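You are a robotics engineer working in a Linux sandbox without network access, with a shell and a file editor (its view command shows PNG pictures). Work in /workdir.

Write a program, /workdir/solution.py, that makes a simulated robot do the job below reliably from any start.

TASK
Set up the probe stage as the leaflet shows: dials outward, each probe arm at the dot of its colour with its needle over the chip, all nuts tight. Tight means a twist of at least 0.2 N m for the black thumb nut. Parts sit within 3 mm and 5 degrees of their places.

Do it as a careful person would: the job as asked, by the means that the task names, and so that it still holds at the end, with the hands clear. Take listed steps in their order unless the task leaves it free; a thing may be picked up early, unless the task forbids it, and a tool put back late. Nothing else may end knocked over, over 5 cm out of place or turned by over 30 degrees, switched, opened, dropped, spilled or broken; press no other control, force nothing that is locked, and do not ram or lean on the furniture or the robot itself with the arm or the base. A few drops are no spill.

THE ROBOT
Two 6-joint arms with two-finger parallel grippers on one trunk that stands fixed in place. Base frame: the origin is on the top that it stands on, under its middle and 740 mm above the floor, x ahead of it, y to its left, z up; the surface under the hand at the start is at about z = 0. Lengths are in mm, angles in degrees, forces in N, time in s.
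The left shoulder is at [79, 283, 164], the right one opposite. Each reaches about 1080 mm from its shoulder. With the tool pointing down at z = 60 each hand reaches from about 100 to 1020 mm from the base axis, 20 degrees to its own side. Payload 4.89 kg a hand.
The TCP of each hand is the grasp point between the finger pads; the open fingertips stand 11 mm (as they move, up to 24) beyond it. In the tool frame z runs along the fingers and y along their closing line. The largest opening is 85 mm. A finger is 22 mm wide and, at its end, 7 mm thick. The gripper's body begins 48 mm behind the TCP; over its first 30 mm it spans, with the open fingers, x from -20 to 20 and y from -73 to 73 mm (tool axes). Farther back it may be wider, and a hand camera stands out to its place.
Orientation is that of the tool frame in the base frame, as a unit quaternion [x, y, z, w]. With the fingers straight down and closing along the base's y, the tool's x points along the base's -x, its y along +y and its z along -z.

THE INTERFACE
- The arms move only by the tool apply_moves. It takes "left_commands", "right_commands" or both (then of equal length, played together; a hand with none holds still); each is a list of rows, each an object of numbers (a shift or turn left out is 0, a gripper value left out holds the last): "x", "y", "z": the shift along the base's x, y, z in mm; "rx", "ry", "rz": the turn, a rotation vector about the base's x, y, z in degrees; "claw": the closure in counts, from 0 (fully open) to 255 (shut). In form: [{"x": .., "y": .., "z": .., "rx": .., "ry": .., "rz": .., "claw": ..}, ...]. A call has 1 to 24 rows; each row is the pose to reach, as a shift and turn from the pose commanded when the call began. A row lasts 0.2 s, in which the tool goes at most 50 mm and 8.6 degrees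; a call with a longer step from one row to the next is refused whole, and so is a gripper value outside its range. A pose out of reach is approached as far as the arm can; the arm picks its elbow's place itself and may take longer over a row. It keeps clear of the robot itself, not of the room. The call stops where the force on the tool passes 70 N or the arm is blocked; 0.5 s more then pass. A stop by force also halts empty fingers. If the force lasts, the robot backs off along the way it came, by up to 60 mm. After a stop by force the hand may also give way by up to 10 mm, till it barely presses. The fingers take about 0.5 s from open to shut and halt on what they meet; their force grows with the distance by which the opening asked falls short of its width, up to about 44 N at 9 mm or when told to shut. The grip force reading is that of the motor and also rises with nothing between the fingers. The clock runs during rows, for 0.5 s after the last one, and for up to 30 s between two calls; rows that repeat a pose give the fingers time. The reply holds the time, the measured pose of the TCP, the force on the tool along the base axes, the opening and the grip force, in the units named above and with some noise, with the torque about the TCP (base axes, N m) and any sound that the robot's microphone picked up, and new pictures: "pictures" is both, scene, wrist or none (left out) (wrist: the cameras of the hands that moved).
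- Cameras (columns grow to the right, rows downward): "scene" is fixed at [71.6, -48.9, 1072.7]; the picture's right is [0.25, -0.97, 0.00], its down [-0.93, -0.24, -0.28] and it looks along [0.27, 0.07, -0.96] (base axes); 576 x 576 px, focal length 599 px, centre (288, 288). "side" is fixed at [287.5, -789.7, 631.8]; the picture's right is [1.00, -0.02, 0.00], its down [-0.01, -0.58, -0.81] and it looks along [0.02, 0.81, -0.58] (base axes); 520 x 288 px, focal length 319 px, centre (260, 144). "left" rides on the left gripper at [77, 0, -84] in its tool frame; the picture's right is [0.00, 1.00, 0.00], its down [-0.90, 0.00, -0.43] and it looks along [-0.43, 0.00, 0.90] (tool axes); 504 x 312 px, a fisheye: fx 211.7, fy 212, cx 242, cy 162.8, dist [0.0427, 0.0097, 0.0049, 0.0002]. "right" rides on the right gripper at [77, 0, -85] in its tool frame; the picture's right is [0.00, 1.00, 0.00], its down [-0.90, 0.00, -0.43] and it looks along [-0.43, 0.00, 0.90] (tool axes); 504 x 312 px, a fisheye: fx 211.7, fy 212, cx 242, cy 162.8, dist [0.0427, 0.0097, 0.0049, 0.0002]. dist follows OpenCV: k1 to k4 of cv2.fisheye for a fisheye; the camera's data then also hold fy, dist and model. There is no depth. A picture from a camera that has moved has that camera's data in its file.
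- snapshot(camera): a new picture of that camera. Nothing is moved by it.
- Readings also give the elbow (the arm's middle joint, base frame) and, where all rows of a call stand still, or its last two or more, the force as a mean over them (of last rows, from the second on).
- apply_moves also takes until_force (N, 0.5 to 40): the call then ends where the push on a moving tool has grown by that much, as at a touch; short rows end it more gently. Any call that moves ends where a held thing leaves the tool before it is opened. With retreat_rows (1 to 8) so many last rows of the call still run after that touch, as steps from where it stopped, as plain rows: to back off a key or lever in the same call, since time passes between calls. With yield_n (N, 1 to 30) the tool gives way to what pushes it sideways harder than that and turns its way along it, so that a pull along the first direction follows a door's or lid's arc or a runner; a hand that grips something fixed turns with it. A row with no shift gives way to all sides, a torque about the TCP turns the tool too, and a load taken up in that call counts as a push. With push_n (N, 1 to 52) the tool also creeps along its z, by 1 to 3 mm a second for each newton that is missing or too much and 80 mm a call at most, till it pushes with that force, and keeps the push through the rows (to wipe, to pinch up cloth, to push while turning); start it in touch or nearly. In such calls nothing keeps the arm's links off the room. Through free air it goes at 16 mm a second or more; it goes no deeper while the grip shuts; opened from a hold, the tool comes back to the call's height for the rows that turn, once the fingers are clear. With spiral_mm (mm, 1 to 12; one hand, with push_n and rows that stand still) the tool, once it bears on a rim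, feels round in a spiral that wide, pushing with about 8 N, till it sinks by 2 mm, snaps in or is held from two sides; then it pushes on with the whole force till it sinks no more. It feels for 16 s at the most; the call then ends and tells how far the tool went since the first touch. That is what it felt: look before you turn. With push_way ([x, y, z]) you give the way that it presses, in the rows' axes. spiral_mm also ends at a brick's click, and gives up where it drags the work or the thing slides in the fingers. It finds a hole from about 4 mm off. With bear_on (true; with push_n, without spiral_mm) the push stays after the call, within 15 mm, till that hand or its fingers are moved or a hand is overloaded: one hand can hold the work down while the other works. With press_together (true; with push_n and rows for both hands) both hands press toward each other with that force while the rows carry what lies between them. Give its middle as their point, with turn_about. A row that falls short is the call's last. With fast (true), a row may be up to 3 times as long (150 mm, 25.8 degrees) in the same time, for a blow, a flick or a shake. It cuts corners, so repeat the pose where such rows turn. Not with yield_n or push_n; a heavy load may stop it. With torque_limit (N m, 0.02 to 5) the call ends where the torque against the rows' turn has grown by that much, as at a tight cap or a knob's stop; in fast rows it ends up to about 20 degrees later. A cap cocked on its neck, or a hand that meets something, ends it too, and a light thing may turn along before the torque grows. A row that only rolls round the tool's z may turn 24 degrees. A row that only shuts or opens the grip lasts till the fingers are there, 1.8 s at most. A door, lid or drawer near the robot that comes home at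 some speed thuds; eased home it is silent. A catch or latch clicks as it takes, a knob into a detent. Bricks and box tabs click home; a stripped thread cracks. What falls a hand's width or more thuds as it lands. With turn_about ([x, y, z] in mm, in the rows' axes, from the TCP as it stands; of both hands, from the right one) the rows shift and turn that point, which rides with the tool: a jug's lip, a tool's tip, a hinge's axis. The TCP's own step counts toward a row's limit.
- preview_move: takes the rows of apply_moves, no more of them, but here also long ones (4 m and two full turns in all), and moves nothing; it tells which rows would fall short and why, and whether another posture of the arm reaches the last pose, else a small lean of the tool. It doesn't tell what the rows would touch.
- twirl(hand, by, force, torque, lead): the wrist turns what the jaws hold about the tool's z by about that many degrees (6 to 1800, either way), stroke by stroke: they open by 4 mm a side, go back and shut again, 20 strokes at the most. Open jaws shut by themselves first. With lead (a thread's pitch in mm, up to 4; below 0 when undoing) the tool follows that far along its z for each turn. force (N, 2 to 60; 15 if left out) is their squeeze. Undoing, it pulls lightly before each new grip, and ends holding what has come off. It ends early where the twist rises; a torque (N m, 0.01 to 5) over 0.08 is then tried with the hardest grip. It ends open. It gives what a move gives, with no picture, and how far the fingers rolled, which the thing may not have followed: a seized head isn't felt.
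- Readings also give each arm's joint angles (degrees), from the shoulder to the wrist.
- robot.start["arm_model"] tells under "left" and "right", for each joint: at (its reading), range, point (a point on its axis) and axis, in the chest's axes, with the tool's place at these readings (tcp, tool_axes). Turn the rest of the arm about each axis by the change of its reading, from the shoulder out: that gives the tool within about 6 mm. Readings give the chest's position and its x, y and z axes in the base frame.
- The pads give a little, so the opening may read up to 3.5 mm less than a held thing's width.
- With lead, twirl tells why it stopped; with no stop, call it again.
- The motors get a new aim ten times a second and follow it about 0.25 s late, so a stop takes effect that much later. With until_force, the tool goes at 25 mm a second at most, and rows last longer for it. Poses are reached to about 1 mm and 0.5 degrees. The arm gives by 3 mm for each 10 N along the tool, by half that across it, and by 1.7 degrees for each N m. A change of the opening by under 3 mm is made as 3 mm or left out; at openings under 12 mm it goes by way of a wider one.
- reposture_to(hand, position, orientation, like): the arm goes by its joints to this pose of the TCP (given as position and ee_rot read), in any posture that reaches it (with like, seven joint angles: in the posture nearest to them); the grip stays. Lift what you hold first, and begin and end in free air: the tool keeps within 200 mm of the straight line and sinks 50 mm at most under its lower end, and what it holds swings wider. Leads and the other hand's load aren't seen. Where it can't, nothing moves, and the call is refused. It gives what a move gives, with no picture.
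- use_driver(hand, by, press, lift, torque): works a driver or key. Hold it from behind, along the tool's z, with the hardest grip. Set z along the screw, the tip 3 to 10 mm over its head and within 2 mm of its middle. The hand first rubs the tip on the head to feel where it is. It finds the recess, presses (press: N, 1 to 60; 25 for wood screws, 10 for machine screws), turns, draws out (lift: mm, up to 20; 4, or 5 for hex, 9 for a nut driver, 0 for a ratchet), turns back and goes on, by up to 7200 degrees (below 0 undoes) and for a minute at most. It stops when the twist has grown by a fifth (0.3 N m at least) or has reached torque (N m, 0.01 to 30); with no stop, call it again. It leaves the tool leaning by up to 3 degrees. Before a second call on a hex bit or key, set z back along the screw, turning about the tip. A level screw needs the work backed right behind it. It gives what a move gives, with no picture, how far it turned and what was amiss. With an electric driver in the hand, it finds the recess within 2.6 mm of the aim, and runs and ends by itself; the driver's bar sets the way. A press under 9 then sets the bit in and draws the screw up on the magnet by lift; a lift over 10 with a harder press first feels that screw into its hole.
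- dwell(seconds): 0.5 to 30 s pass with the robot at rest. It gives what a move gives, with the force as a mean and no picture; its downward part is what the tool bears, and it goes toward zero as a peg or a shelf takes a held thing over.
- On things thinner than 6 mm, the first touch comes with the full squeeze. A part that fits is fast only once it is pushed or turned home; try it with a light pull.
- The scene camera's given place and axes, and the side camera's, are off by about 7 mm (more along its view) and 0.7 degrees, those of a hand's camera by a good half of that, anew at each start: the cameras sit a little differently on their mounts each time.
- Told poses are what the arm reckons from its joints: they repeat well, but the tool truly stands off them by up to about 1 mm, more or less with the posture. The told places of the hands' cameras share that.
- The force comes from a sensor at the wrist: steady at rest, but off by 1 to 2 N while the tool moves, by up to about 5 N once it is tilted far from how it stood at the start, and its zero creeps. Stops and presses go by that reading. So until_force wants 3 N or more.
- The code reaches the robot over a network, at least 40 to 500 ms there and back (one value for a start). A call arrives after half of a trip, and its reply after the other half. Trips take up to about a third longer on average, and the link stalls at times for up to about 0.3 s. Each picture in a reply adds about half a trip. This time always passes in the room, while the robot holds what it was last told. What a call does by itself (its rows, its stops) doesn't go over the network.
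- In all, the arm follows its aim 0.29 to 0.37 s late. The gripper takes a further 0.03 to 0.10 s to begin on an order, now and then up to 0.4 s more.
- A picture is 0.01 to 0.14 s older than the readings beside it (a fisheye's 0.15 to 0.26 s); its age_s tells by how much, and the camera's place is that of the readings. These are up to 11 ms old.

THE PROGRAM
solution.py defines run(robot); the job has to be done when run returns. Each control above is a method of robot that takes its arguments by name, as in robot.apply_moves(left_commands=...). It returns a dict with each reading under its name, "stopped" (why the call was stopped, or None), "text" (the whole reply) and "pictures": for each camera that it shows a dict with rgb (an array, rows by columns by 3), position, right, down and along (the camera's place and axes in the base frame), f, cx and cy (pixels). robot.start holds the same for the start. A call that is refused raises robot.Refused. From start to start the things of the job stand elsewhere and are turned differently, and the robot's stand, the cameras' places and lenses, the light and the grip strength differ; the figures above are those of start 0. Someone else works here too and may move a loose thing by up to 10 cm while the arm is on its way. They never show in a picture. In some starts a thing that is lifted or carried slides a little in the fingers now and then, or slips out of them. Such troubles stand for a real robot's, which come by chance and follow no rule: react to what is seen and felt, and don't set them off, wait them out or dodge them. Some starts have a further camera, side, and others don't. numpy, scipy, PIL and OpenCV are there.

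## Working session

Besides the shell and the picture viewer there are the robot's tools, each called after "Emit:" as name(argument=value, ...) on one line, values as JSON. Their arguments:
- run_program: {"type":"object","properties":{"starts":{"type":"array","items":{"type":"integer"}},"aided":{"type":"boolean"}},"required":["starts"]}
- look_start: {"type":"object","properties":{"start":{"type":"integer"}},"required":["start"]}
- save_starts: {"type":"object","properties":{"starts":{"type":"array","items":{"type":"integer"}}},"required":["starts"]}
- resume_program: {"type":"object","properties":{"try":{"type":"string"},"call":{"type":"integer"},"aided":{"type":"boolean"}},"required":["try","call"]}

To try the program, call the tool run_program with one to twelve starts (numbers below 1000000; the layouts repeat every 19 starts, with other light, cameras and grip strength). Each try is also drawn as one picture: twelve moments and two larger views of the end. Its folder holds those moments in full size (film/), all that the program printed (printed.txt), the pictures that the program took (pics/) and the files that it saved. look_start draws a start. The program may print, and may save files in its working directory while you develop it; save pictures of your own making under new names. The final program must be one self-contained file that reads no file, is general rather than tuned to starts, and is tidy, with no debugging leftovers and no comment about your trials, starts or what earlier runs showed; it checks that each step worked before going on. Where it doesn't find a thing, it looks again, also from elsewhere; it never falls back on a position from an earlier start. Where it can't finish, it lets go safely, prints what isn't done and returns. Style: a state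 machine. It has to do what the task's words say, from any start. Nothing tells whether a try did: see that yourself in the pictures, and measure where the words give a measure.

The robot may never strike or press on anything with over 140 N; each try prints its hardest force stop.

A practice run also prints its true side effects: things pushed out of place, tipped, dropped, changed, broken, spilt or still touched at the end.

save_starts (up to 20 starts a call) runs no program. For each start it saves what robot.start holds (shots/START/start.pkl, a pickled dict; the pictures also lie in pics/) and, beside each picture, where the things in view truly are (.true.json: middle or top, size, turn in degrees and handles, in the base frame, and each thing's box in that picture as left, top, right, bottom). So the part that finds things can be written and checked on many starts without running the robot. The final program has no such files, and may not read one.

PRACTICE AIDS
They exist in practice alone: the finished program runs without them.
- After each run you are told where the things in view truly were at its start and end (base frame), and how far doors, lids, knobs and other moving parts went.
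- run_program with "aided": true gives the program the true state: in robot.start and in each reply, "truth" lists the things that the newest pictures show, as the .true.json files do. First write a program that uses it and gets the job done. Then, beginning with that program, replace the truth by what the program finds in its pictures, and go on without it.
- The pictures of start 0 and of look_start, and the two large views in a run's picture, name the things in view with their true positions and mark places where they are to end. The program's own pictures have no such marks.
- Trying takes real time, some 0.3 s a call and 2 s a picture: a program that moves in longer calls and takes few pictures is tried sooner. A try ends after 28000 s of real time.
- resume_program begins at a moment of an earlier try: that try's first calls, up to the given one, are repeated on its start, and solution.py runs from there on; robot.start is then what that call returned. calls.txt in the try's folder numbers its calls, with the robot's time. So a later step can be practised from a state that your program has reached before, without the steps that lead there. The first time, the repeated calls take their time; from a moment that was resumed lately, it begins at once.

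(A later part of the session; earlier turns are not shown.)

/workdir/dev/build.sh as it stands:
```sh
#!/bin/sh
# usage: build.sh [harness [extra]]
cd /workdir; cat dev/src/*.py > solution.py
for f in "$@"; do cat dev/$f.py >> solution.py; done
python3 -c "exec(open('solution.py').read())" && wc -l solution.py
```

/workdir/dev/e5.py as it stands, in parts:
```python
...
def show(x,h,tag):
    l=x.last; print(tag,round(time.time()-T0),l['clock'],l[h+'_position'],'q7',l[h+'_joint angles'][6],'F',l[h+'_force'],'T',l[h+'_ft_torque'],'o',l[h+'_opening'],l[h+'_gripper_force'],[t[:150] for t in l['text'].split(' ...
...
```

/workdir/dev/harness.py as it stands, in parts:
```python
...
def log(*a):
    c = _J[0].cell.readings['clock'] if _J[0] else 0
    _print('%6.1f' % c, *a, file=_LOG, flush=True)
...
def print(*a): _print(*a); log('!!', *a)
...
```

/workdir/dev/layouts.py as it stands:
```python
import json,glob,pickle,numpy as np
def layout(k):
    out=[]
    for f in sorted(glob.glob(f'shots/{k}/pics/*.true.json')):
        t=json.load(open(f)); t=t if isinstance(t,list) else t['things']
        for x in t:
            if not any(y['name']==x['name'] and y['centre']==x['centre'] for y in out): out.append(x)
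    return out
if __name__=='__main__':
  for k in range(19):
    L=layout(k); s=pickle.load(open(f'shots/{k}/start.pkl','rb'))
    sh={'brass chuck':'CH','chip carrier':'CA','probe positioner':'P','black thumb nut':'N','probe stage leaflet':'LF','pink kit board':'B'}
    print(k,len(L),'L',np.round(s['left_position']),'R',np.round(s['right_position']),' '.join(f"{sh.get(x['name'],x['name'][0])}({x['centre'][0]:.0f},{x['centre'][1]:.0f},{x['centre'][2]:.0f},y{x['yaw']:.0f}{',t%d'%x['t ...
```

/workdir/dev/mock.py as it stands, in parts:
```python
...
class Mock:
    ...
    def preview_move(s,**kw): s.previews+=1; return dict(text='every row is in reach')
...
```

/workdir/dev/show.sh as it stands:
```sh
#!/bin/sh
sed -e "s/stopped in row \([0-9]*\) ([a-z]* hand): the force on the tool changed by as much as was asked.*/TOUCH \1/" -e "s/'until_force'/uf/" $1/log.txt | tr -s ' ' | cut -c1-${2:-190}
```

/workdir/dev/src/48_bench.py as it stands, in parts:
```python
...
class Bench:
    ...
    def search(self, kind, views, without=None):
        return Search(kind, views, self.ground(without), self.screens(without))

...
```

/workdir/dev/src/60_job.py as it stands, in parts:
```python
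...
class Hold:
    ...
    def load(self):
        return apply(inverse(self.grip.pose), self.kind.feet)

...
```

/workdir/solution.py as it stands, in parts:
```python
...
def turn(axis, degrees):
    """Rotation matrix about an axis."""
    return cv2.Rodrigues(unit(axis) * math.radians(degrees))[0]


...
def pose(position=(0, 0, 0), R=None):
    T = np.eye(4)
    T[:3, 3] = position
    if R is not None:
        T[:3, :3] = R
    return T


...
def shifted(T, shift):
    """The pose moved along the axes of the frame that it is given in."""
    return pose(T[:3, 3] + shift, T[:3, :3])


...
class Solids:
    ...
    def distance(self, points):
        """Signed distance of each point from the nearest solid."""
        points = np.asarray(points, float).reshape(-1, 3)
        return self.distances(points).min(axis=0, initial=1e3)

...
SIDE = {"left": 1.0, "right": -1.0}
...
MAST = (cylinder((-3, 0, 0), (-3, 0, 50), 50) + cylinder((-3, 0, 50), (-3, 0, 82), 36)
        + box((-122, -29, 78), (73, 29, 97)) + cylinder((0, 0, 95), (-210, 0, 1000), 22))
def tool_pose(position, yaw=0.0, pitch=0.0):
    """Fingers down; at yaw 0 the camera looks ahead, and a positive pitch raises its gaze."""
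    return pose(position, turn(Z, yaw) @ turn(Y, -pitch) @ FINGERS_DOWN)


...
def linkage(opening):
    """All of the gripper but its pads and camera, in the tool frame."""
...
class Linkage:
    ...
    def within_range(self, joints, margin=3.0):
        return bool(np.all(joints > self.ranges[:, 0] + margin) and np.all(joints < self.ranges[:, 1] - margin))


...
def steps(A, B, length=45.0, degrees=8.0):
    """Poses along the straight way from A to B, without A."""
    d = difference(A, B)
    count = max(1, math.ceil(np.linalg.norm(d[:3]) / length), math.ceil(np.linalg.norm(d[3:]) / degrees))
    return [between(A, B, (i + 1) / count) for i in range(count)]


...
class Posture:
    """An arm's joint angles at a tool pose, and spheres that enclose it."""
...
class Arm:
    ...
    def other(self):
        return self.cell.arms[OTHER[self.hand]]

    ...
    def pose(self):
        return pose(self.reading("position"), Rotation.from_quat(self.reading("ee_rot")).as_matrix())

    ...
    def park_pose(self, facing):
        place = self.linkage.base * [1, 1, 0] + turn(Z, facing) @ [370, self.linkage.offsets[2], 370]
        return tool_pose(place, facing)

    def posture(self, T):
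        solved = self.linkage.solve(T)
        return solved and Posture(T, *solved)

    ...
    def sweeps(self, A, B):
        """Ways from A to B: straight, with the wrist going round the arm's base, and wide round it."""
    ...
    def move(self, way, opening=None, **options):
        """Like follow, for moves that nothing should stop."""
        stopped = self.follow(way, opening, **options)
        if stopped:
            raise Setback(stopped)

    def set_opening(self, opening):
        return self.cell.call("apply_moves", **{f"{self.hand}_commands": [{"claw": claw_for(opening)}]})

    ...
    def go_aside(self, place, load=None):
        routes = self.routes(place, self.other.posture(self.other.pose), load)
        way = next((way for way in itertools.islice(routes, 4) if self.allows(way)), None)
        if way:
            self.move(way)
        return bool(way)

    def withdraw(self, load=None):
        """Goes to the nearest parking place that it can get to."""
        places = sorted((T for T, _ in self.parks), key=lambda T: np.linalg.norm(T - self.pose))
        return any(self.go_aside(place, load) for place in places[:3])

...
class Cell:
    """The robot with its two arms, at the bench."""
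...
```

Emit:
run_program(starts=[0,2,3,4,6,7,8,9], aided=true)

```text
start 0: the program ran to its end; ended at 1765 s after 886 calls; force stops 0; side effects: none; picture: runs/011_start0/film.png
truly, at the start (base frame, mm): brass chuck middle [409.0, 230.0, 16.0], turned -142.0 degrees; chip carrier middle [462.0, -235.0, 16.0], turned 3.0 degrees; probe positioner middle [190.0, 347.0, 25.0], turned -89.0 degrees; red probe arm middle [250.0, -223.0, 21.0], turned -90.0 degrees; probe positioner middle [340.0, -362.0, 25.0], turned 34.0 degrees; blue probe arm middle [94.0, 165.0, 6.0], turned 64.0 degrees; probe positioner middle [335.0, 358.0, 25.0], turned 89.0 degrees; yellow probe arm middle [172.0, -238.0, 14.0], turned 76.0 degrees; probe positioner middle [104.0, -144.0, 17.0], turned -121.0 degrees; green probe arm middle [225.0, 221.0, 14.0], turned -93.0 degrees; black thumb nut middle [89.0, -244.0, 7.0], turned -162.0 degrees; black thumb nut middle [288.0, 291.0, 15.0], turned 13.0 degrees; black thumb nut middle [226.0, -328.0, 15.0], turned 93.0 degrees; black thumb nut middle [64.0, 287.0, 7.0], turned 88.0 degrees; probe stage leaflet middle [603.0, -9.0, 133.0], turned -88.0 degrees; pink kit board middle [325.0, -10.0, 8.0], turned -90.0 degrees
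truly, at the end (base frame, mm): brass chuck middle [272.0, -10.0, 34.0], turned -150.0 degrees; chip carrier middle [271.0, -10.0, 46.0], turned -89.0 degrees; probe positioner middle [224.0, 65.0, 43.0], turned 122.0 degrees; red probe arm middle [301.0, 37.0, 60.0], turned 58.0 degrees; probe positioner middle [319.0, -85.0, 43.0], turned -58.0 degrees; blue probe arm middle [301.0, -57.0, 61.0], turned -58.0 degrees; probe positioner middle [318.0, 65.0, 43.0], turned 58.0 degrees; yellow probe arm middle [242.0, 36.0, 60.0], turned 122.0 degrees; probe positioner middle [225.0, -85.0, 43.0], turned -122.0 degrees; green probe arm middle [243.0, -56.0, 60.0], turned -122.0 degrees; black thumb nut middle [83.0, -332.0, 7.0], turned 179.0 degrees; black thumb nut middle [315.0, 60.0, 75.0], turned -5.0 degrees; black thumb nut middle [228.0, -79.0, 75.0], turned 59.0 degrees; black thumb nut middle [228.0, 60.0, 75.0], turned 71.0 degrees; probe stage leaflet middle [603.0, -9.0, 133.0], turned -88.0 degrees
grasp: no free way for the right hand
grasp: the fingers did not close on the blue probe arm as they should
inspect: the blue probe arm is no longer there
carry: stopped in row 6 (left hand): the held thing left the tool; the commanded pose is now the measured one
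grasp: there is no way to take the thumb nut
grasp: there is no way to take the thumb nut
grasp: there is no way to take the thumb nut
grasp: there is no way to take the thumb nut
grasp: there is no way to take the thumb nut
grasp: there is no way to take the thumb nut
Not done: the thumb nut at the blue dot
sim 1765 s, real 2108 s, 175 pictures

start 2: the program ran to its end; ended at 1874 s after 792 calls; force stops 0; side effects: none; picture: runs/011_start2/film.png
truly, at the start (base frame, mm): brass chuck middle [467.0, 253.0, 16.0], turned -93.0 degrees; chip carrier middle [380.0, -313.0, 16.0], turned 82.0 degrees; probe positioner middle [29.0, 96.0, 17.0], turned -23.0 degrees; red probe arm middle [310.0, -202.0, 14.0], turned 76.0 degrees; probe positioner middle [296.0, -396.0, 24.0], turned 113.0 degrees; blue probe arm middle [197.0, 203.0, 21.0], turned 90.0 degrees; probe positioner middle [316.0, 178.0, 25.0], turned -120.0 degrees; yellow probe arm middle [206.0, -207.0, 15.0], turned 67.0 degrees; probe positioner middle [4.0, -121.0, 17.0], turned -136.0 degrees; green probe arm middle [231.0, 190.0, 14.0], turned 109.0 degrees; black thumb nut middle [199.0, -288.0, 15.0], turned -118.0 degrees; black thumb nut middle [251.0, 305.0, 15.0], turned -90.0 degrees; black thumb nut middle [288.0, -285.0, 15.0], turned -66.0 degrees; black thumb nut middle [71.0, 176.0, 7.0], turned 41.0 degrees; probe stage leaflet middle [590.0, -10.0, 133.0], turned -90.0 degrees; pink kit board middle [325.0, -10.0, 8.0], turned -90.0 degrees
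truly, at the end (base frame, mm): brass chuck middle [271.0, -10.0, 34.0], turned -98.0 degrees; chip carrier middle [272.0, -10.0, 46.0], turned -90.0 degrees; probe positioner middle [318.0, 65.0, 43.0], turned 58.0 degrees; red probe arm middle [301.0, 36.0, 60.0], turned 58.0 degrees; probe positioner middle [224.0, 65.0, 43.0], turned 122.0 degrees; blue probe arm middle [301.0, -57.0, 60.0], turned -58.0 degrees; probe positioner middle [225.0, -86.0, 43.0], turned -122.0 degrees; yellow probe arm middle [243.0, 36.0, 60.0], turned 123.0 degrees; probe positioner middle [319.0, -85.0, 43.0], turned -58.0 degrees; green probe arm middle [243.0, -57.0, 60.0], turned -122.0 degrees; black thumb nut middle [228.0, -80.0, 75.0], turned -133.0 degrees; black thumb nut middle [315.0, 60.0, 75.0], turned -118.0 degrees; black thumb nut middle [315.0, -80.0, 75.0], turned -73.0 degrees; black thumb nut middle [228.0, 59.0, 75.0], turned 21.0 degrees; probe stage leaflet middle [590.0, -10.0, 133.0], turned -90.0 degrees
carry: stopped in row 13 (left hand): the held thing left the tool; the commanded pose is now the measured one
check: the chuck does not sit as it should
check: the blue probe arm at the blue dot does not sit as it should
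grasp: stopped in row 4 (left hand): the held thing left the tool; the commanded pose is now the measured one
check: the green probe arm at the green dot does not sit as it should
tighten: the thumb nut at the green dot is not where it was seen
The probe stage is set up and all nuts are tight.
sim 1874 s, real 2663 s, 208 pictures

start 3: the program ran to its end; ended at 1565 s after 697 calls; force stops 0; side effects: none; picture: runs/011_start3/film.png
truly, at the start (base frame, mm): brass chuck middle [426.0, 285.0, 16.0], turned -165.0 degrees; chip carrier middle [441.0, -303.0, 16.0], turned -118.0 degrees; probe positioner middle [270.0, 389.0, 21.0], turned -11.0 degrees; red probe arm middle [231.0, -203.0, 18.0], turned -147.0 degrees; probe positioner middle [144.0, -314.0, 17.0], turned 73.0 degrees; blue probe arm middle [143.0, 247.0, 10.0], turned 157.0 degrees; probe positioner middle [336.0, 312.0, 25.0], turned -146.0 degrees; yellow probe arm middle [92.0, -176.0, 6.0], turned -37.0 degrees; probe positioner middle [319.0, -383.0, 25.0], turned -105.0 degrees; green probe arm middle [250.0, 203.0, 21.0], turned 90.0 degrees; black thumb nut middle [193.0, -361.0, 15.0], turned -73.0 degrees; black thumb nut middle [239.0, 283.0, 15.0], turned 90.0 degrees; black thumb nut middle [251.0, -325.0, 15.0], turned -90.0 degrees; black thumb nut middle [28.0, 213.0, 7.0], turned -79.0 degrees; probe stage leaflet middle [603.0, -17.0, 133.0], turned -92.0 degrees
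truly, at the end (base frame, mm): brass chuck middle [272.0, -10.0, 34.0], turned -153.0 degrees; chip carrier middle [272.0, -10.0, 46.0], turned -90.0 degrees; probe positioner middle [319.0, 65.0, 43.0], turned 58.0 degrees; red probe arm middle [302.0, 36.0, 60.0], turned 59.0 degrees; probe positioner middle [319.0, -85.0, 43.0], turned -57.0 degrees; blue probe arm middle [301.0, -56.0, 60.0], turned -57.0 degrees; probe positioner middle [225.0, 65.0, 43.0], turned 122.0 degrees; yellow probe arm middle [243.0, 36.0, 60.0], turned 122.0 degrees; probe positioner middle [225.0, -86.0, 43.0], turned -122.0 degrees; green probe arm middle [243.0, -56.0, 60.0], turned -121.0 degrees; black thumb nut middle [315.0, -80.0, 75.0], turned -99.0 degrees; black thumb nut middle [228.0, 60.0, 75.0], turned 76.0 degrees; black thumb nut middle [228.0, -80.0, 75.0], turned -99.0 degrees; black thumb nut middle [315.0, 60.0, 75.0], turned -99.0 degrees; probe stage leaflet middle [603.0, -17.0, 133.0], turned -92.0 degrees
grasp: no free way for the left hand
grasp: no free way for the left hand
grasp: no free way for the left hand
check: the green probe arm at the green dot does not sit as it should
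The probe stage is set up and all nuts are tight.
sim 1565 s, real 2252 s, 164 pictures

start 4: the program ran to its end; ended at 1552 s after 582 calls; force stops 0; side effects: none; picture: runs/011_start4/film.png
truly, at the start (base frame, mm): brass chuck middle [439.0, 228.0, 16.0], turned -46.0 degrees; chip carrier middle [349.0, -278.0, 16.0], turned -42.0 degrees; probe positioner middle [177.0, 182.0, 25.0], turned 57.0 degrees; red probe arm middle [236.0, -205.0, 14.0], turned -10.0 degrees; probe positioner middle [103.0, -139.0, 17.0], turned -72.0 degrees; blue probe arm middle [87.0, 177.0, 6.0], turned -44.0 degrees; probe positioner middle [254.0, 367.0, 25.0], turned 16.0 degrees; yellow probe arm middle [113.0, -300.0, 6.0], turned 47.0 degrees; probe positioner middle [343.0, -368.0, 25.0], turned -57.0 degrees; green probe arm middle [230.0, 223.0, 14.0], turned 97.0 degrees; black thumb nut middle [194.0, -325.0, 15.0], turned -90.0 degrees; black thumb nut middle [199.0, 320.0, 15.0], turned -88.0 degrees; black thumb nut middle [284.0, -366.0, 15.0], turned 147.0 degrees; black thumb nut middle [109.0, 255.0, 7.0], turned -37.0 degrees; probe stage leaflet middle [604.0, 0.0, 133.0], turned -89.0 degrees; pink kit board middle [325.0, -10.0, 8.0], turned -90.0 degrees
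truly, at the end (base frame, mm): brass chuck middle [272.0, -9.0, 34.0], turned -43.0 degrees; chip carrier middle [271.0, -9.0, 46.0], turned -91.0 degrees; probe positioner middle [319.0, 65.0, 43.0], turned 58.0 degrees; red probe arm middle [302.0, 37.0, 60.0], turned 57.0 degrees; probe positioner middle [225.0, -85.0, 43.0], turned -122.0 degrees; blue probe arm middle [301.0, -56.0, 60.0], turned -58.0 degrees; probe positioner middle [225.0, 65.0, 43.0], turned 122.0 degrees; yellow probe arm middle [243.0, 37.0, 60.0], turned 123.0 degrees; probe positioner middle [319.0, -85.0, 43.0], turned -58.0 degrees; green probe arm middle [244.0, -56.0, 60.0], turned -122.0 degrees; black thumb nut middle [228.0, -79.0, 75.0], turned -115.0 degrees; black thumb nut middle [315.0, 60.0, 75.0], turned -109.0 degrees; black thumb nut middle [315.0, -79.0, 75.0], turned 129.0 degrees; black thumb nut middle [228.0, 60.0, 75.0], turned -46.0 degrees; probe stage leaflet middle [604.0, 0.0, 133.0], turned -89.0 degrees
The probe stage is set up and all nuts are tight.
sim 1552 s, real 2368 s, 148 pictures

start 6: the program ran to its end; ended at 995 s after 819 calls; force stops 0; side effects: none; picture: runs/011_start6/film.png
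truly, at the start (base frame, mm): brass chuck middle [420.0, 312.0, 16.0], turned 102.0 degrees; chip carrier middle [401.0, -248.0, 16.0], turned 81.0 degrees; probe positioner middle [79.0, 96.0, 17.0], turned -143.0 degrees; red probe arm middle [250.0, -123.0, 21.0], turned -90.0 degrees; probe positioner middle [314.0, -124.0, 25.0], turned 87.0 degrees; blue probe arm middle [170.0, 360.0, 15.0], turned 179.0 degrees; probe positioner middle [145.0, 301.0, 21.0], turned 118.0 degrees; yellow probe arm middle [197.0, -123.0, 21.0], turned -90.0 degrees; probe positioner middle [306.0, -197.0, 25.0], turned -90.0 degrees; green probe arm middle [287.0, 330.0, 14.0], turned -1.0 degrees; black thumb nut middle [72.0, -238.0, 7.0], turned 97.0 degrees; black thumb nut middle [322.0, 466.0, 15.0], turned 145.0 degrees; black thumb nut middle [245.0, -244.0, 15.0], turned 75.0 degrees; black thumb nut middle [184.0, 460.0, 15.0], turned -165.0 degrees; probe stage leaflet middle [592.0, 93.0, 133.0], turned -90.0 degrees; pink kit board middle [325.0, 90.0, 8.0], turned -90.0 degrees
truly, at the end (base frame, mm): brass chuck middle [273.0, 90.0, 34.0], turned 92.0 degrees; chip carrier middle [273.0, 90.0, 46.0], turned -90.0 degrees; probe positioner middle [226.0, 15.0, 43.0], turned -123.0 degrees; red probe arm middle [302.0, 137.0, 61.0], turned 58.0 degrees; probe positioner middle [320.0, 165.0, 43.0], turned 58.0 degrees; blue probe arm middle [169.0, 361.0, 15.0], turned 179.0 degrees; probe positioner middle [226.0, 165.0, 43.0], turned 122.0 degrees; yellow probe arm middle [243.0, 137.0, 61.0], turned 122.0 degrees; probe positioner middle [320.0, 15.0, 43.0], turned -58.0 degrees; green probe arm middle [244.0, 44.0, 61.0], turned -123.0 degrees; black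 thumb nut middle [72.0, -238.0, 7.0], turned 97.0 degrees; black thumb nut middle [322.0, 466.0, 15.0], turned 145.0 degrees; black thumb nut middle [245.0, -244.0, 15.0], turned 75.0 degrees; black thumb nut middle [184.0, 460.0, 15.0], turned -165.0 degrees; probe stage leaflet middle [592.0, 93.0, 133.0], turned -90.0 degrees; pink kit board middle [325.0, 90.0, 8.0], turned -90.0 degrees
inspect: the positioner is no longer there
check: the green probe arm at the green dot does not sit as it should
check: the yellow probe arm at the yellow dot does not sit as it should
grasp: no free way for the right hand
grasp: no free way for the right hand
grasp: no free way for the right hand
grasp: there is no way to take the blue probe arm
grasp: no free way for the right hand
grasp: no free way for the right hand
grasp: no free way for the right hand
Not done: the blue probe arm at the blue dot, the thumb nut at the red dot, the thumb nut at the yellow dot, the thumb nut at the green dot, the thumb nut at the blue dot
sim 995 s, real 969 s, 119 pictures

start 7: the program ran to its end; ended at 1701 s after 1198 calls; force stops 0; side effects: none; picture: runs/011_start7/film.png
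truly, at the start (base frame, mm): brass chuck middle [436.0, 161.0, 16.0], turned 98.0 degrees; chip carrier middle [355.0, -431.0, 16.0], turned -167.0 degrees; probe positioner middle [74.0, -124.0, 17.0], turned 151.0 degrees; red probe arm middle [302.0, -310.0, 14.0], turned -48.0 degrees; probe positioner middle [227.0, -474.0, 25.0], turned -11.0 degrees; blue probe arm middle [92.0, 143.0, 6.0], turned 32.0 degrees; probe positioner middle [99.0, -47.0, 17.0], turned 37.0 degrees; yellow probe arm middle [201.0, -275.0, 14.0], turned -166.0 degrees; probe positioner middle [306.0, -396.0, 25.0], turned -90.0 degrees; green probe arm middle [250.0, 103.0, 21.0], turned 90.0 degrees; black thumb nut middle [157.0, -471.0, 10.0], turned -71.0 degrees; black thumb nut middle [256.0, 244.0, 15.0], turned -173.0 degrees; black thumb nut middle [257.0, -384.0, 15.0], turned -173.0 degrees; black thumb nut middle [173.0, 256.0, 15.0], turned -148.0 degrees; probe stage leaflet middle [590.0, -110.0, 133.0], turned -90.0 degrees; pink kit board middle [325.0, -110.0, 8.0], turned -90.0 degrees
truly, at the end (base frame, mm): brass chuck middle [272.0, -110.0, 34.0], turned 109.0 degrees; chip carrier middle [272.0, -110.0, 46.0], turned -90.0 degrees; probe positioner middle [224.0, -35.0, 43.0], turned 123.0 degrees; red probe arm middle [301.0, -64.0, 60.0], turned 59.0 degrees; probe positioner middle [225.0, -185.0, 43.0], turned -121.0 degrees; blue probe arm middle [301.0, -157.0, 61.0], turned -57.0 degrees; probe positioner middle [318.0, -35.0, 43.0], turned 59.0 degrees; yellow probe arm middle [242.0, -63.0, 60.0], turned 123.0 degrees; probe positioner middle [319.0, -185.0, 43.0], turned -58.0 degrees; green probe arm middle [242.0, -157.0, 60.0], turned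 -121.0 degrees; black thumb nut middle [156.0, -471.0, 10.0], turned -71.0 degrees; black thumb nut middle [315.0, -40.0, 75.0], turned 174.0 degrees; black thumb nut middle [229.0, -180.0, 75.0], turned -175.0 degrees; black thumb nut middle [228.0, -41.0, 75.0], turned -168.0 degrees
grasp: there is no way to take the thumb nut
grasp: there is no way to take the thumb nut
grasp: there is no way to take the thumb nut
grasp: there is no way to take the thumb nut
grasp: there is no way to take the thumb nut
grasp: no free way for the left hand
grasp: there is no way to take the thumb nut
grasp: there is no way to take the thumb nut
grasp: there is no way to take the thumb nut
grasp: there is no way to take the thumb nut
Not done: the thumb nut at the blue dot
sim 1701 s, real 2275 s, 156 pictures

start 8: the program ran to its end; ended at 1704 s after 843 calls; force stops 0; side effects: none; picture: runs/011_start8/film.png
truly, at the start (base frame, mm): brass chuck middle [405.0, 321.0, 16.0], turned -175.0 degrees; chip carrier middle [378.0, -346.0, 16.0], turned 119.0 degrees; probe positioner middle [26.0, 236.0, 17.0], turned 72.0 degrees; red probe arm middle [260.0, -242.0, 25.0], turned 99.0 degrees; probe positioner middle [198.0, -415.0, 14.0], turned 1.0 degrees; blue probe arm middle [127.0, 199.0, 6.0], turned 110.0 degrees; probe positioner middle [316.0, 359.0, 25.0], turned -170.0 degrees; yellow probe arm middle [160.0, -288.0, 10.0], turned 173.0 degrees; probe positioner middle [333.0, -229.0, 25.0], turned 101.0 degrees; green probe arm middle [255.0, 228.0, 21.0], turned -87.0 degrees; black thumb nut middle [198.0, -346.0, 15.0], turned -160.0 degrees; black thumb nut middle [250.0, 344.0, 15.0], turned 55.0 degrees; black thumb nut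 middle [294.0, -379.0, 15.0], turned -159.0 degrees; black thumb nut middle [158.0, 327.0, 12.0], turned 160.0 degrees; probe stage leaflet middle [599.0, 71.0, 133.0], turned -88.0 degrees
truly, at the end (base frame, mm): brass chuck middle [272.0, -10.0, 34.0], turned -169.0 degrees; chip carrier middle [272.0, -10.0, 46.0], turned -90.0 degrees; probe positioner middle [318.0, 66.0, 43.0], turned 59.0 degrees; red probe arm middle [300.0, 37.0, 60.0], turned 59.0 degrees; probe positioner middle [319.0, -84.0, 43.0], turned -58.0 degrees; blue probe arm middle [301.0, -56.0, 60.0], turned -58.0 degrees; probe positioner middle [225.0, -85.0, 43.0], turned -122.0 degrees; yellow probe arm middle [243.0, 36.0, 60.0], turned 121.0 degrees; probe positioner middle [225.0, 66.0, 43.0], turned 122.0 degrees; green probe arm middle [243.0, -56.0, 60.0], turned -122.0 degrees; black thumb nut middle [315.0, -79.0, 75.0], turned -167.0 degrees; black thumb nut middle [228.0, 60.0, 75.0], turned 35.0 degrees; black thumb nut middle [228.0, -79.0, 75.0], turned -171.0 degrees; black thumb nut middle [315.0, 60.0, 75.0], turned 129.0 degrees; probe stage leaflet middle [599.0, 71.0, 133.0], turned -88.0 degrees
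grasp: the positioner is not where it was seen
grasp: no free way for the left hand
grasp: no free way for the left hand
grasp: no free way for the left hand
grasp: the fingers did not close on the thumb nut as they should
tighten: the thumb nut at the blue dot is not where it was seen
grasp: the thumb nut is not where it was seen
The probe stage is set up and all nuts are tight.
sim 1704 s, real 2456 s, 196 pictures

start 9: the program ran to its end; ended at 1550 s after 672 calls; force stops 0; side effects: none; picture: runs/011_start9/film.png
truly, at the start (base frame, mm): brass chuck middle [429.0, 313.0, 16.0], turned -114.0 degrees; chip carrier middle [398.0, -283.0, 16.0], turned 123.0 degrees; probe positioner middle [327.0, 346.0, 25.0], turned 134.0 degrees; red probe arm middle [269.0, -216.0, 14.0], turned -90.0 degrees; probe positioner middle [107.0, 16.0, 17.0], turned -124.0 degrees; blue probe arm middle [128.0, 199.0, 6.0], turned -115.0 degrees; probe positioner middle [235.0, 361.0, 25.0], turned -27.0 degrees; yellow probe arm middle [176.0, -253.0, 14.0], turned 103.0 degrees; probe positioner middle [282.0, -326.0, 25.0], turned 97.0 degrees; green probe arm middle [250.0, 203.0, 21.0], turned 90.0 degrees; black thumb nut middle [166.0, -374.0, 15.0], turned 101.0 degrees; black thumb nut middle [284.0, 264.0, 15.0], turned 80.0 degrees; black thumb nut middle [333.0, -373.0, 15.0], turned -16.0 degrees; black thumb nut middle [158.0, 331.0, 11.0], turned 64.0 degrees; probe stage leaflet middle [610.0, -15.0, 133.0], turned -91.0 degrees; pink kit board middle [325.0, -10.0, 8.0], turned -90.0 degrees
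truly, at the end (base frame, mm): brass chuck middle [272.0, -10.0, 34.0], turned -115.0 degrees; chip carrier middle [272.0, -11.0, 46.0], turned -91.0 degrees; probe positioner middle [319.0, 65.0, 43.0], turned 58.0 degrees; red probe arm middle [301.0, 37.0, 60.0], turned 58.0 degrees; probe positioner middle [224.0, -85.0, 43.0], turned -122.0 degrees; blue probe arm middle [300.0, -57.0, 60.0], turned -58.0 degrees; probe positioner middle [318.0, -85.0, 43.0], turned -58.0 degrees; yellow probe arm middle [242.0, 37.0, 60.0], turned 122.0 degrees; probe positioner middle [224.0, 65.0, 43.0], turned 122.0 degrees; green probe arm middle [243.0, -56.0, 60.0], turned -122.0 degrees; black thumb nut middle [228.0, -79.0, 75.0], turned 82.0 degrees; black thumb nut middle [315.0, 60.0, 75.0], turned 54.0 degrees; black thumb nut middle [315.0, -79.0, 75.0], turned -46.0 degrees; black thumb nut middle [228.0, 60.0, 75.0], turned 50.0 degrees; probe stage leaflet middle [610.0, -15.0, 133.0], turned -91.0 degrees
carry: stopped in row 5 (left hand): the held thing left the tool; the commanded pose is now the measured one
tighten: the thumb nut at the yellow dot is not where it was seen
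The probe stage is set up and all nuts are tight.
sim 1550 s, real 2217 s, 163 pictures
```

```bash
cd /workdir; cat > dev/ctx.sh <<'EOF'
#!/bin/sh
# usage: ctx.sh RUN PATTERN [before] [after] [width] [max]
dev/show.sh runs/$1 ${5:-200} | grep -m${6:-9} -B${3:-6} -A${4:-0} -- "$2"
EOF
chmod +x dev/ctx.sh; dev/ctx.sh 011_start6 '!! grasp' 4 0 330 4
```

```text
 705.0 preview refused right [ 430.3 -286. 370.1] [172.1 359.1 83.1] other [430.4 286.9 369.7] right hand would fall short: row 24 (row 24: the arm would meet the other arm; short by 21.0 mm and 5.0 degrees; another posture of the arm reaches the last pose)
 713.0 seen in [105, 106] [143.8 366.1 11.3] yaw 178.7 tilt 90.2 sup 0.68 share 0.67 lead 104 | err [ 1.2 -0. 1.4] yaw 179/179 tilt 90/90
 713.0 GRASP blue probe arm #107
 713.0 plan 3 right lean 49/90 yaw -1 tip [-6.7 -2.7 6. ] cost 0 slack 14
 720.7 !! grasp: no free way for the right hand
--
 762.6 preview refused right [160.2 359.9 87.2] [160. 360.1 92.2] other [429.4 286.2 369.5] right hand would fall short: row 2, 4, 5 (row 2: the arm would meet the other arm; short by 10.0 mm and 4.0 degrees; another posture of the arm reaches the last pose)
 762.6 preview refused right [160.2 359.9 87.2] [160. 360.1 92.2] other [429.4 286.2 369.5] right hand would fall short: row 2, 3, 4, 5, 6, 7 (row 2: the arm would meet the other arm; short by 6.0 mm and 2.0 degrees; another posture of the arm reaches the last pose)
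 762.6 preview refused right [160.2 359.9 87.2] [160. 360.1 92.2] other [429.4 286.2 369.5] right hand would fall short: row 9, 10, 11, 12, 13, 14 (row 9: the arm would meet the other arm; short by 10.0 mm and 2.0 degrees; another posture of the arm reaches the last pose)
 771.7 preview refused right [ 430.6 -287.2 370.6] [160. 360.1 92.2] other [429.5 285.9 369.5] right hand would fall short: row 19, 20, 21, 22, 23, 24 (row 19: the arm would meet the other arm; short by 5.0 mm and 2.0 degrees; another posture of the arm reaches the last pose)
 771.7 !! grasp: no free way for the right hand
--
 812.4 preview refused right [160.2 360. 87.1] [165. 360.2 96.8] other [430.7 285.8 370.7] right hand would fall short: row 5, 6 (row 5: the arm would meet the robot's body; short by 25.0 mm and 0.0 degrees; another posture of the arm reaches the last pose)
 812.4 preview refused right [160.2 360. 87.1] [165. 360.2 96.8] other [430.7 285.8 370.7] right hand would fall short: row 7, 8 (row 7: the arm would meet the robot's body; short by 25.0 mm and 0.0 degrees; another posture of the arm reaches the last pose)
 821.2 preview refused right [ 429.8 -286.5 370.3] [165. 360.2 96.8] other [430.8 285.5 370.7] right hand would fall short: row 23, 24 (row 23: the arm would meet the robot's body; short by 37.0 mm and 0.0 degrees; another posture of the arm reaches the last pose)
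 821.2 preview refused right [ 429.8 -286.5 370.3] [165. 360.2 96.8] other [430.8 285.5 370.7] right hand would fall short: row 23, 24 (row 23: the arm would meet the robot's body; short by 25.0 mm and 0.0 degrees; another posture of the arm reaches the last pose)
 821.2 !! grasp: no free way for the right hand
--
 854.9 preview refused right [ 430.1 -285.7 370.3] [173.4 360.6 83.4] other [430.3 285.3 369.8] right hand would fall short: row 23, 24 (row 23: the arm would meet the other arm; short by 9.0 mm and 2.0 degrees; no clear posture reaches the last pose from here; it does with the tool turned by [12.0, 0.0, -9.0] degrees about the 
 854.9 preview refused right [ 430.1 -285.7 370.3] [173.4 360.6 83.4] other [430.3 285.3 369.8] right hand would fall short: row 23, 24 (row 23: the arm would meet the other arm; short by 8.0 mm and 3.0 degrees; no clear posture reaches the last pose from here; it does with the tool turned by [12.0, 0.0, -9.0] degrees about the 
 863.2 seen in [111, 112] [143.7 366.6 10.6] yaw 179.2 tilt 90.0 sup 0.70 share 0.70 lead 135 | err [1.2 0.8 0.5] yaw 179/179 tilt 90/90
 863.2 GRASP blue probe arm #113
 863.2 !! grasp: there is no way to take the blue probe arm
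```

```bash
cd /workdir; grep -h "preview refused" runs/011_start*/log.txt | sed -e 's/.*other \[[^]]*\]//' | sed -e 's/[0-9.-]\+/N/g' | cut -c1-220 | sort | uniq -c | sort -rn | head -8
```

```text
    132  left hand would fall short: row N (row N: the arm would meet the robot's body; short by N mm and N degrees; no clear posture reaches the last pose from here)
     84  right hand would fall short: row N (row N: the arm would meet the robot's body; short by N mm and N degrees; no clear posture reaches the last pose from here; it does with the tool turned by [N, N, N] degrees about the 
     49  left hand would fall short: row N (row N: the arm would meet the robot's body; short by N mm and N degrees; no clear posture reaches the last pose from here; it does with the tool turned by [N, N, N] degrees about the b
     33  left hand would fall short: row N (row N: the arm would meet the other arm; short by N mm and N degrees; no clear posture reaches the last pose from here)
     25  left hand would fall short: row N (row N: the arm would meet the other arm; short by N mm and N degrees; no clear posture reaches the last pose from here; it does with the tool turned by [N, N, N] degrees about the base
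     24  left hand would fall short: row N, N, N, N, N (row N: the arm would meet the other arm; short by N mm and N degrees; another posture of the arm reaches the last pose)
     20  right hand would fall short: row N, N (row N: the arm would meet the robot's body; short by N mm and N degrees; another posture of the arm reaches the last pose)
     13  right hand would fall short: row N, N (row N: the arm would meet the other arm; short by N mm and N degrees; no clear posture reaches the last pose from here; it does with the tool turned by [N, N, N] degrees about the 
```

```bash
cd /workdir; python3 - <<'EOF'
import re,glob,collections
for f in sorted(glob.glob('runs/011_start*/log.txt')):
    c=collections.OrderedDict(); st=''
    for l in open(f):
        w=l.split()
        if len(w)>1 and w[1].isupper() and w[1].isalpha(): st=w[1]
        m=re.search(r'preview refused (\w+) \[([^]]*)\] \[([^]]*)\] other \[([^]]*)\].*?short: row ([\d, ]*)\(row \d+: (.*?);',l)
        if m:
            r=lambda s:tuple(int(round(float(x),-1)) for x in s.split())
            k=(st,m[1][0],r(m[3]),r(m[4])[:2],m[6][-9:]); c[k]=c.get(k,0)+1
    print(f[5:15],len(c)); 
    for k,v in list(c.items())[:9]: print('    ',v,*k)
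EOF
python3 - <<'EOF'
import pickle
for k in (0,6,7):
    s=pickle.load(open('/workdir/shots/%d/start.pkl'%k,'rb')); print(k,s['chest position'],s['arm_model']['left']['point'][0],s['arm_model']['right']['point'][0])
EOF
```

```text
011_start0 13
     8 GRASP r (190, 350, 110) (30, 810) ot's body
     4 INSPECT r (380, -650, 370) (340, -240) other arm
     1 INSPECT r (40, 280, 80) (30, 810) ot's body
     1 GRASP r (60, 290, 90) (30, 810) ot's body
     5 INSPECT l (70, -310, 80) (230, -780) ot's body
     3 INSPECT l (70, -310, 80) (230, -780) other arm
     3 INSPECT l (100, -320, 80) (20, -810) ot's body
     1 INSPECT l (100, -320, 80) (20, -810) other arm
     32 INSPECT l (100, -320, 80) (30, -810) ot's body
011_start2 1
     2 GRASP l (20, 100, 100) (430, -290) ot's body
011_start3 3
     8 GRASP l (140, -320, 100) (30, -810) other arm
     8 GRASP l (140, -320, 100) (20, -810) other arm
     8 GRASP l (150, -310, 110) (30, -810) other arm
011_start4 0
011_start6 10
     8 INSPECT r (140, 330, 80) (20, 810) ot's body
     8 INSPECT r (140, 340, 90) (20, 810) ot's body
     21 INSPECT r (170, 360, 80) (430, 290) other arm
     24 INSPECT r (150, 330, 80) (30, 810) ot's body
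     28 INSPECT r (150, 350, 90) (30, 810) ot's body
     10 GRASP r (160, 360, 90) (430, 290) other arm
     20 INSPECT r (150, 330, 80) (20, 810) ot's body
     20 INSPECT r (150, 350, 90) (20, 810) ot's body
     6 GRASP r (160, 360, 100) (430, 290) ot's body
011_start7 11
     4 INSPECT l (180, -460, 90) (430, -290) ot's body
     22 INSPECT l (190, -450, 150) (450, -460) other arm
     96 INSPECT l (170, -460, 90) (430, -290) ot's body
     24 INSPECT l (180, -450, 150) (450, -460) other arm
     32 INSPECT l (180, -450, 150) (450, -450) other arm
     32 INSPECT l (170, -460, 80) (430, -290) ot's body
     3 INSPECT l (190, -450, 140) (450, -460) other arm
     8 INSPECT l (180, -460, 150) (450, -460) other arm
     6 GRASP l (160, -460, 90) (430, -290) ot's body
011_start8 4
     4 GRASP l (130, -280, 90) (30, -810) ot's body
     17 GRASP l (130, -280, 90) (30, -810) other arm
     4 GRASP l (150, -280, 90) (30, -810) ot's body
     8 INSPECT r (150, 310, 90) (20, 810) ot's body
011_start9 3
     2 GRASP r (120, 180, 90) (230, 780) other arm
     4 INSPECT l (170, -370, 100) (430, -290) other arm
     8 INSPECT l (190, -370, 90) (450, -460) other arm
0 [-0.0, -0.0, 164.0] [60.0, 420.0, 0.0] [60.0, -420.0, 0.0]
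6 [0.1, -0.1, 164.0] [60.0, 420.0, 0.0] [60.0, -420.0, 0.0]
7 [0.1, -0.1, 164.2] [60.0, 420.0, 0.0] [60.0, -420.0, 0.0]
```

View /workdir/runs/011_start6/film.png

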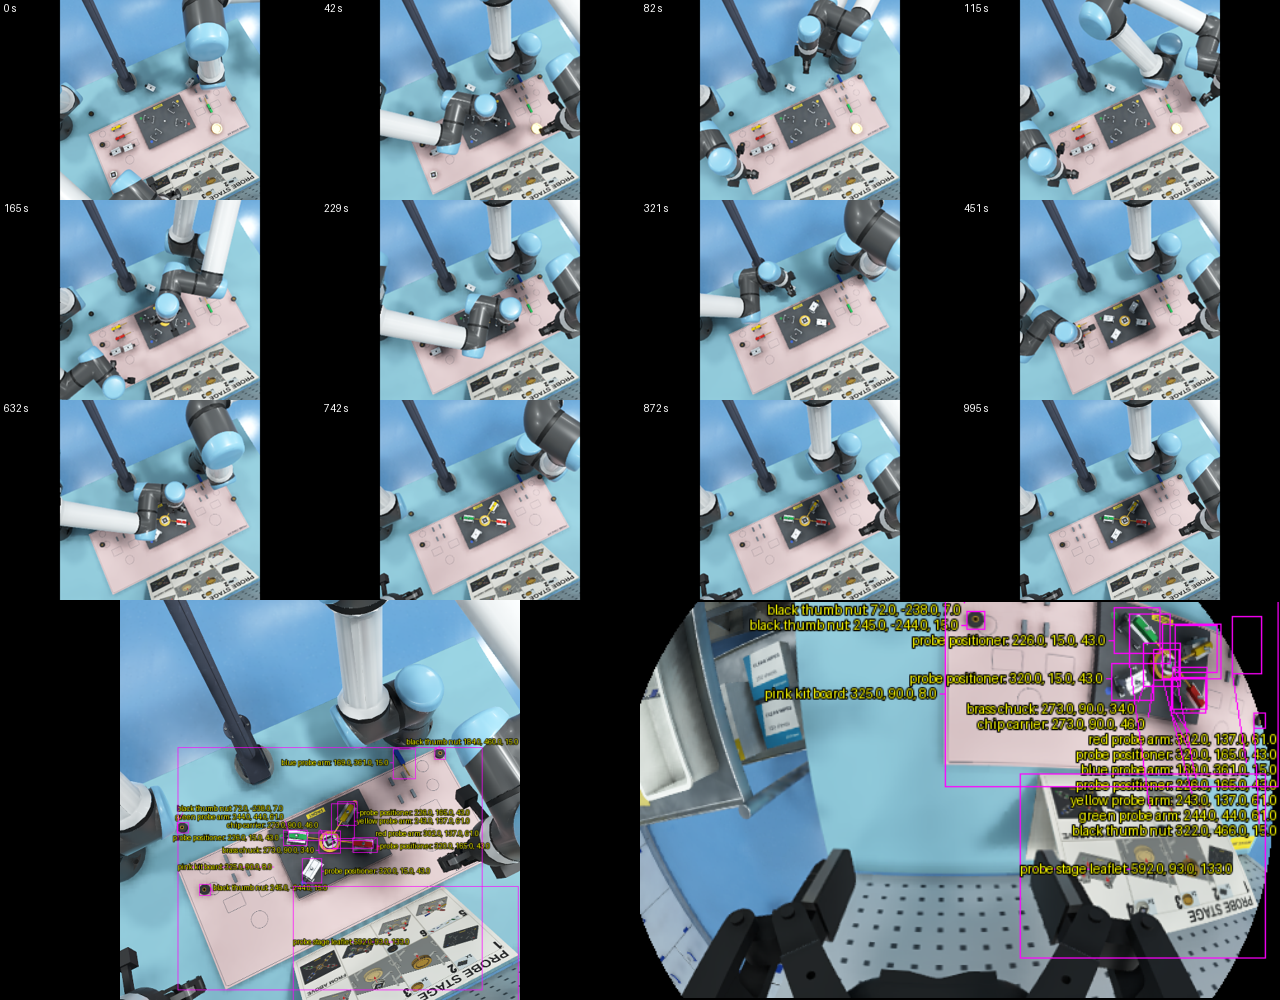

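```bash
cd /workdir; cat > dev/probe_check.py <<'EOF'

import pickle, re, time
def run(robot):
    cell = Cell(robot); L, R = cell.arms['left'], cell.arms['right']
    rng = np.random.default_rng(int(abs(L.pose[:3, 3]).sum() * 10)); out = []
    for arm in (L, R):
        arm.move(steps(arm.pose, shifted(arm.pose, (345 - arm.pose[2, 3]) * Z))); arm.withdraw(); arm.set_opening(40)
    arm = (L, R)[rng.integers(2)]; other = arm.other; s = SIDE[arm.hand]
    for mode, facing, stage, n in (('other', 25, (260, -120, 230), 70), ('other', 85, (260, -120, 230), 70), ('other', 115, (260, -120, 230), 70),
                                   ('mast', 85, (260, 60, 230), 60), ('own', 85, (360, 300, 230), 110)):
        ok = other.go_aside(other.park_pose(-s * facing))
        T0 = tool_pose((stage[0], s * stage[1], stage[2]), -s * (60 if mode != 'own' else 0))
        ok2 = arm.go_aside(T0); print(mode, facing, ok, ok2)
        if not ok2: continue
        centre = {'other': other.linkage.base, 'own': arm.linkage.base, 'mast': np.zeros(3)}[mode] * [1, 1, 0]
        done = tries = 0; here = arm.pose; oth = other.posture(other.pose)
        while done < n and tries < 6000:
            tries += 1
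            way_in = turn(Z, rng.uniform(-115, 115) if mode != 'other' else s * rng.uniform(-40, 130)) @ X
            lean = turn(turn(Z, rng.uniform(0, 360)) @ X, rng.choice([0, rng.uniform(0, 55), rng.uniform(0, 55)]))
            Rm = lean @ tool_pose((0, 0, 0), rng.uniform(0, 360))[:3, :3]; z = rng.choice([rng.uniform(20, 45), rng.uniform(20, 130)])
            line_ = [pose(centre + r * way_in + z * Z, Rm) for r in np.arange(330, 50, -7.0)]
            ps = [arm.posture(T) for T in line_]
            def gap(p): return min(p.gap(oth), p.own_gap, (MAST.distance(p.spheres[Posture.SHOULDER:, :3]) - p.spheres[Posture.SHOULDER:, 3]).min())
            good = [bool(p) and arm.linkage.within_range(p.joints, 5) and p.joints[2] < 163 and 20 < p.joints[4] < 160 for p in ps]
            k = good.index(False) if False in good else len(good)
            gaps = [gap(p) for p in ps[:k]]
            if not gaps or gaps[0] < 62 or min(gaps) > 12: continue
            i = next(j for j, g in enumerate(gaps) if g < 70); i = max(i - 1, 0)
            rows = line_[i:min(k, i + 16)]
            above = shifted(rows[0], (230 - z) * Z)
            if not arm.posture(above): continue
            lead = next((w for w in arm.sweeps(here, above) if all(arm.posture(T) and gap(arm.posture(T)) > 45 for T in w[::2])), None)
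            if not lead: continue
            lead = [lead[j] for j in sorted(set(np.linspace(0, len(lead) - 1, 7).round().astype(int)))]
            try: text = robot.preview_move(**arm.rows(lead + rows))['text']
            except robot.Refused as e: text = 'REFUSED ' + str(e)
            out.append(dict(mode=mode, hand=arm.hand, other=other.pose, rows=lead + rows, lead=len(lead), text=text)); done += 1
    pickle.dump((robot.start['arm_model'], out), open('probe.pkl', 'wb')); print(len(out))
EOF
dev/build.sh probe_check; cat dev/mock.py | head -30; cat > /tmp/tp.py <<'EOF'
import pickle,sys,time,os
exec(open('/workdir/solution.py').read()); exec(open('/workdir/dev/mock.py').read())
m=Mock(0); os.chdir('/tmp'); t=time.time(); run(m); print(time.time()-t)
EOF
timeout 500 python3 /tmp/tp.py
```

```text
2368 solution.py
import pickle,glob,sys,time
sys.path.insert(0,'dev')
from layouts import layout
class Mock:
    class Refused(Exception): pass
    def __init__(s,k):
        s.k=k; s.start=pickle.load(open(f'shots/{k}/start.pkl','rb')); s.r={k:v for k,v in s.start.items() if k not in('pictures','arm_model')}; s.n=0; s.previews=0
        s.truth=layout(k)
        if not any('board' in t['name'] for t in s.truth): s.truth.append(dict(name='pink kit board',centre=[325,-10,8],size=[760,320,16]))
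    def apply_moves(s,**kw):
        for h in HANDS:
            rows=kw.get(h+'_commands')
            if not rows: continue
            assert len(rows)<=24
            prev=np.eye(4)
            for r in rows:
                T=pose([r.get(a,0) for a in 'xyz'],turn_by([r.get(a,0) for a in('rx','ry','rz')])); d=difference(prev,T); prev=T
                assert np.linalg.norm(d[:3])<=50 and np.linalg.norm(d[3:])<=(24 if np.hypot(*d[3:5])<.5 and np.linalg.norm(d[:3])<1 else 8.6),d
                if 'claw' in r: s.r[h+'_opening']=85.2*(1-r['claw']/255)
            s.r[h+'_position']=np.array(s.r[h+'_position'])+T[:3,3]
            s.r[h+'_ee_rot']=Rotation.from_matrix(T[:3,:3]@Rotation.from_quat(s.r[h+'_ee_rot']).as_matrix()).as_quat()
            s.r['clock']+=.2*len(rows)+.8
        s.n+=1; return dict(s.r)
    def preview_move(s,**kw): s.previews+=1; return dict(text='every row is in reach')
    def snapshot(s,camera):
        T=pose(s.r[camera+'_position'],Rotation.from_quat(s.r[camera+'_ee_rot']).as_matrix()); d=dict(s.start['pictures'][camera])
        d.update(position=apply(T,LENS),right=T[:3,1],down=T[:3,:3]@[-.903,0,-.429],along=T[:3,:3]@[-.429,0,.903])
        return dict(pictures={camera:d},truth=s.truth,stopped=None)
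other 25 True True
other 85 True True
other 115 True True
mast 85 True True
own 85 True True
380
33.43652844429016
```

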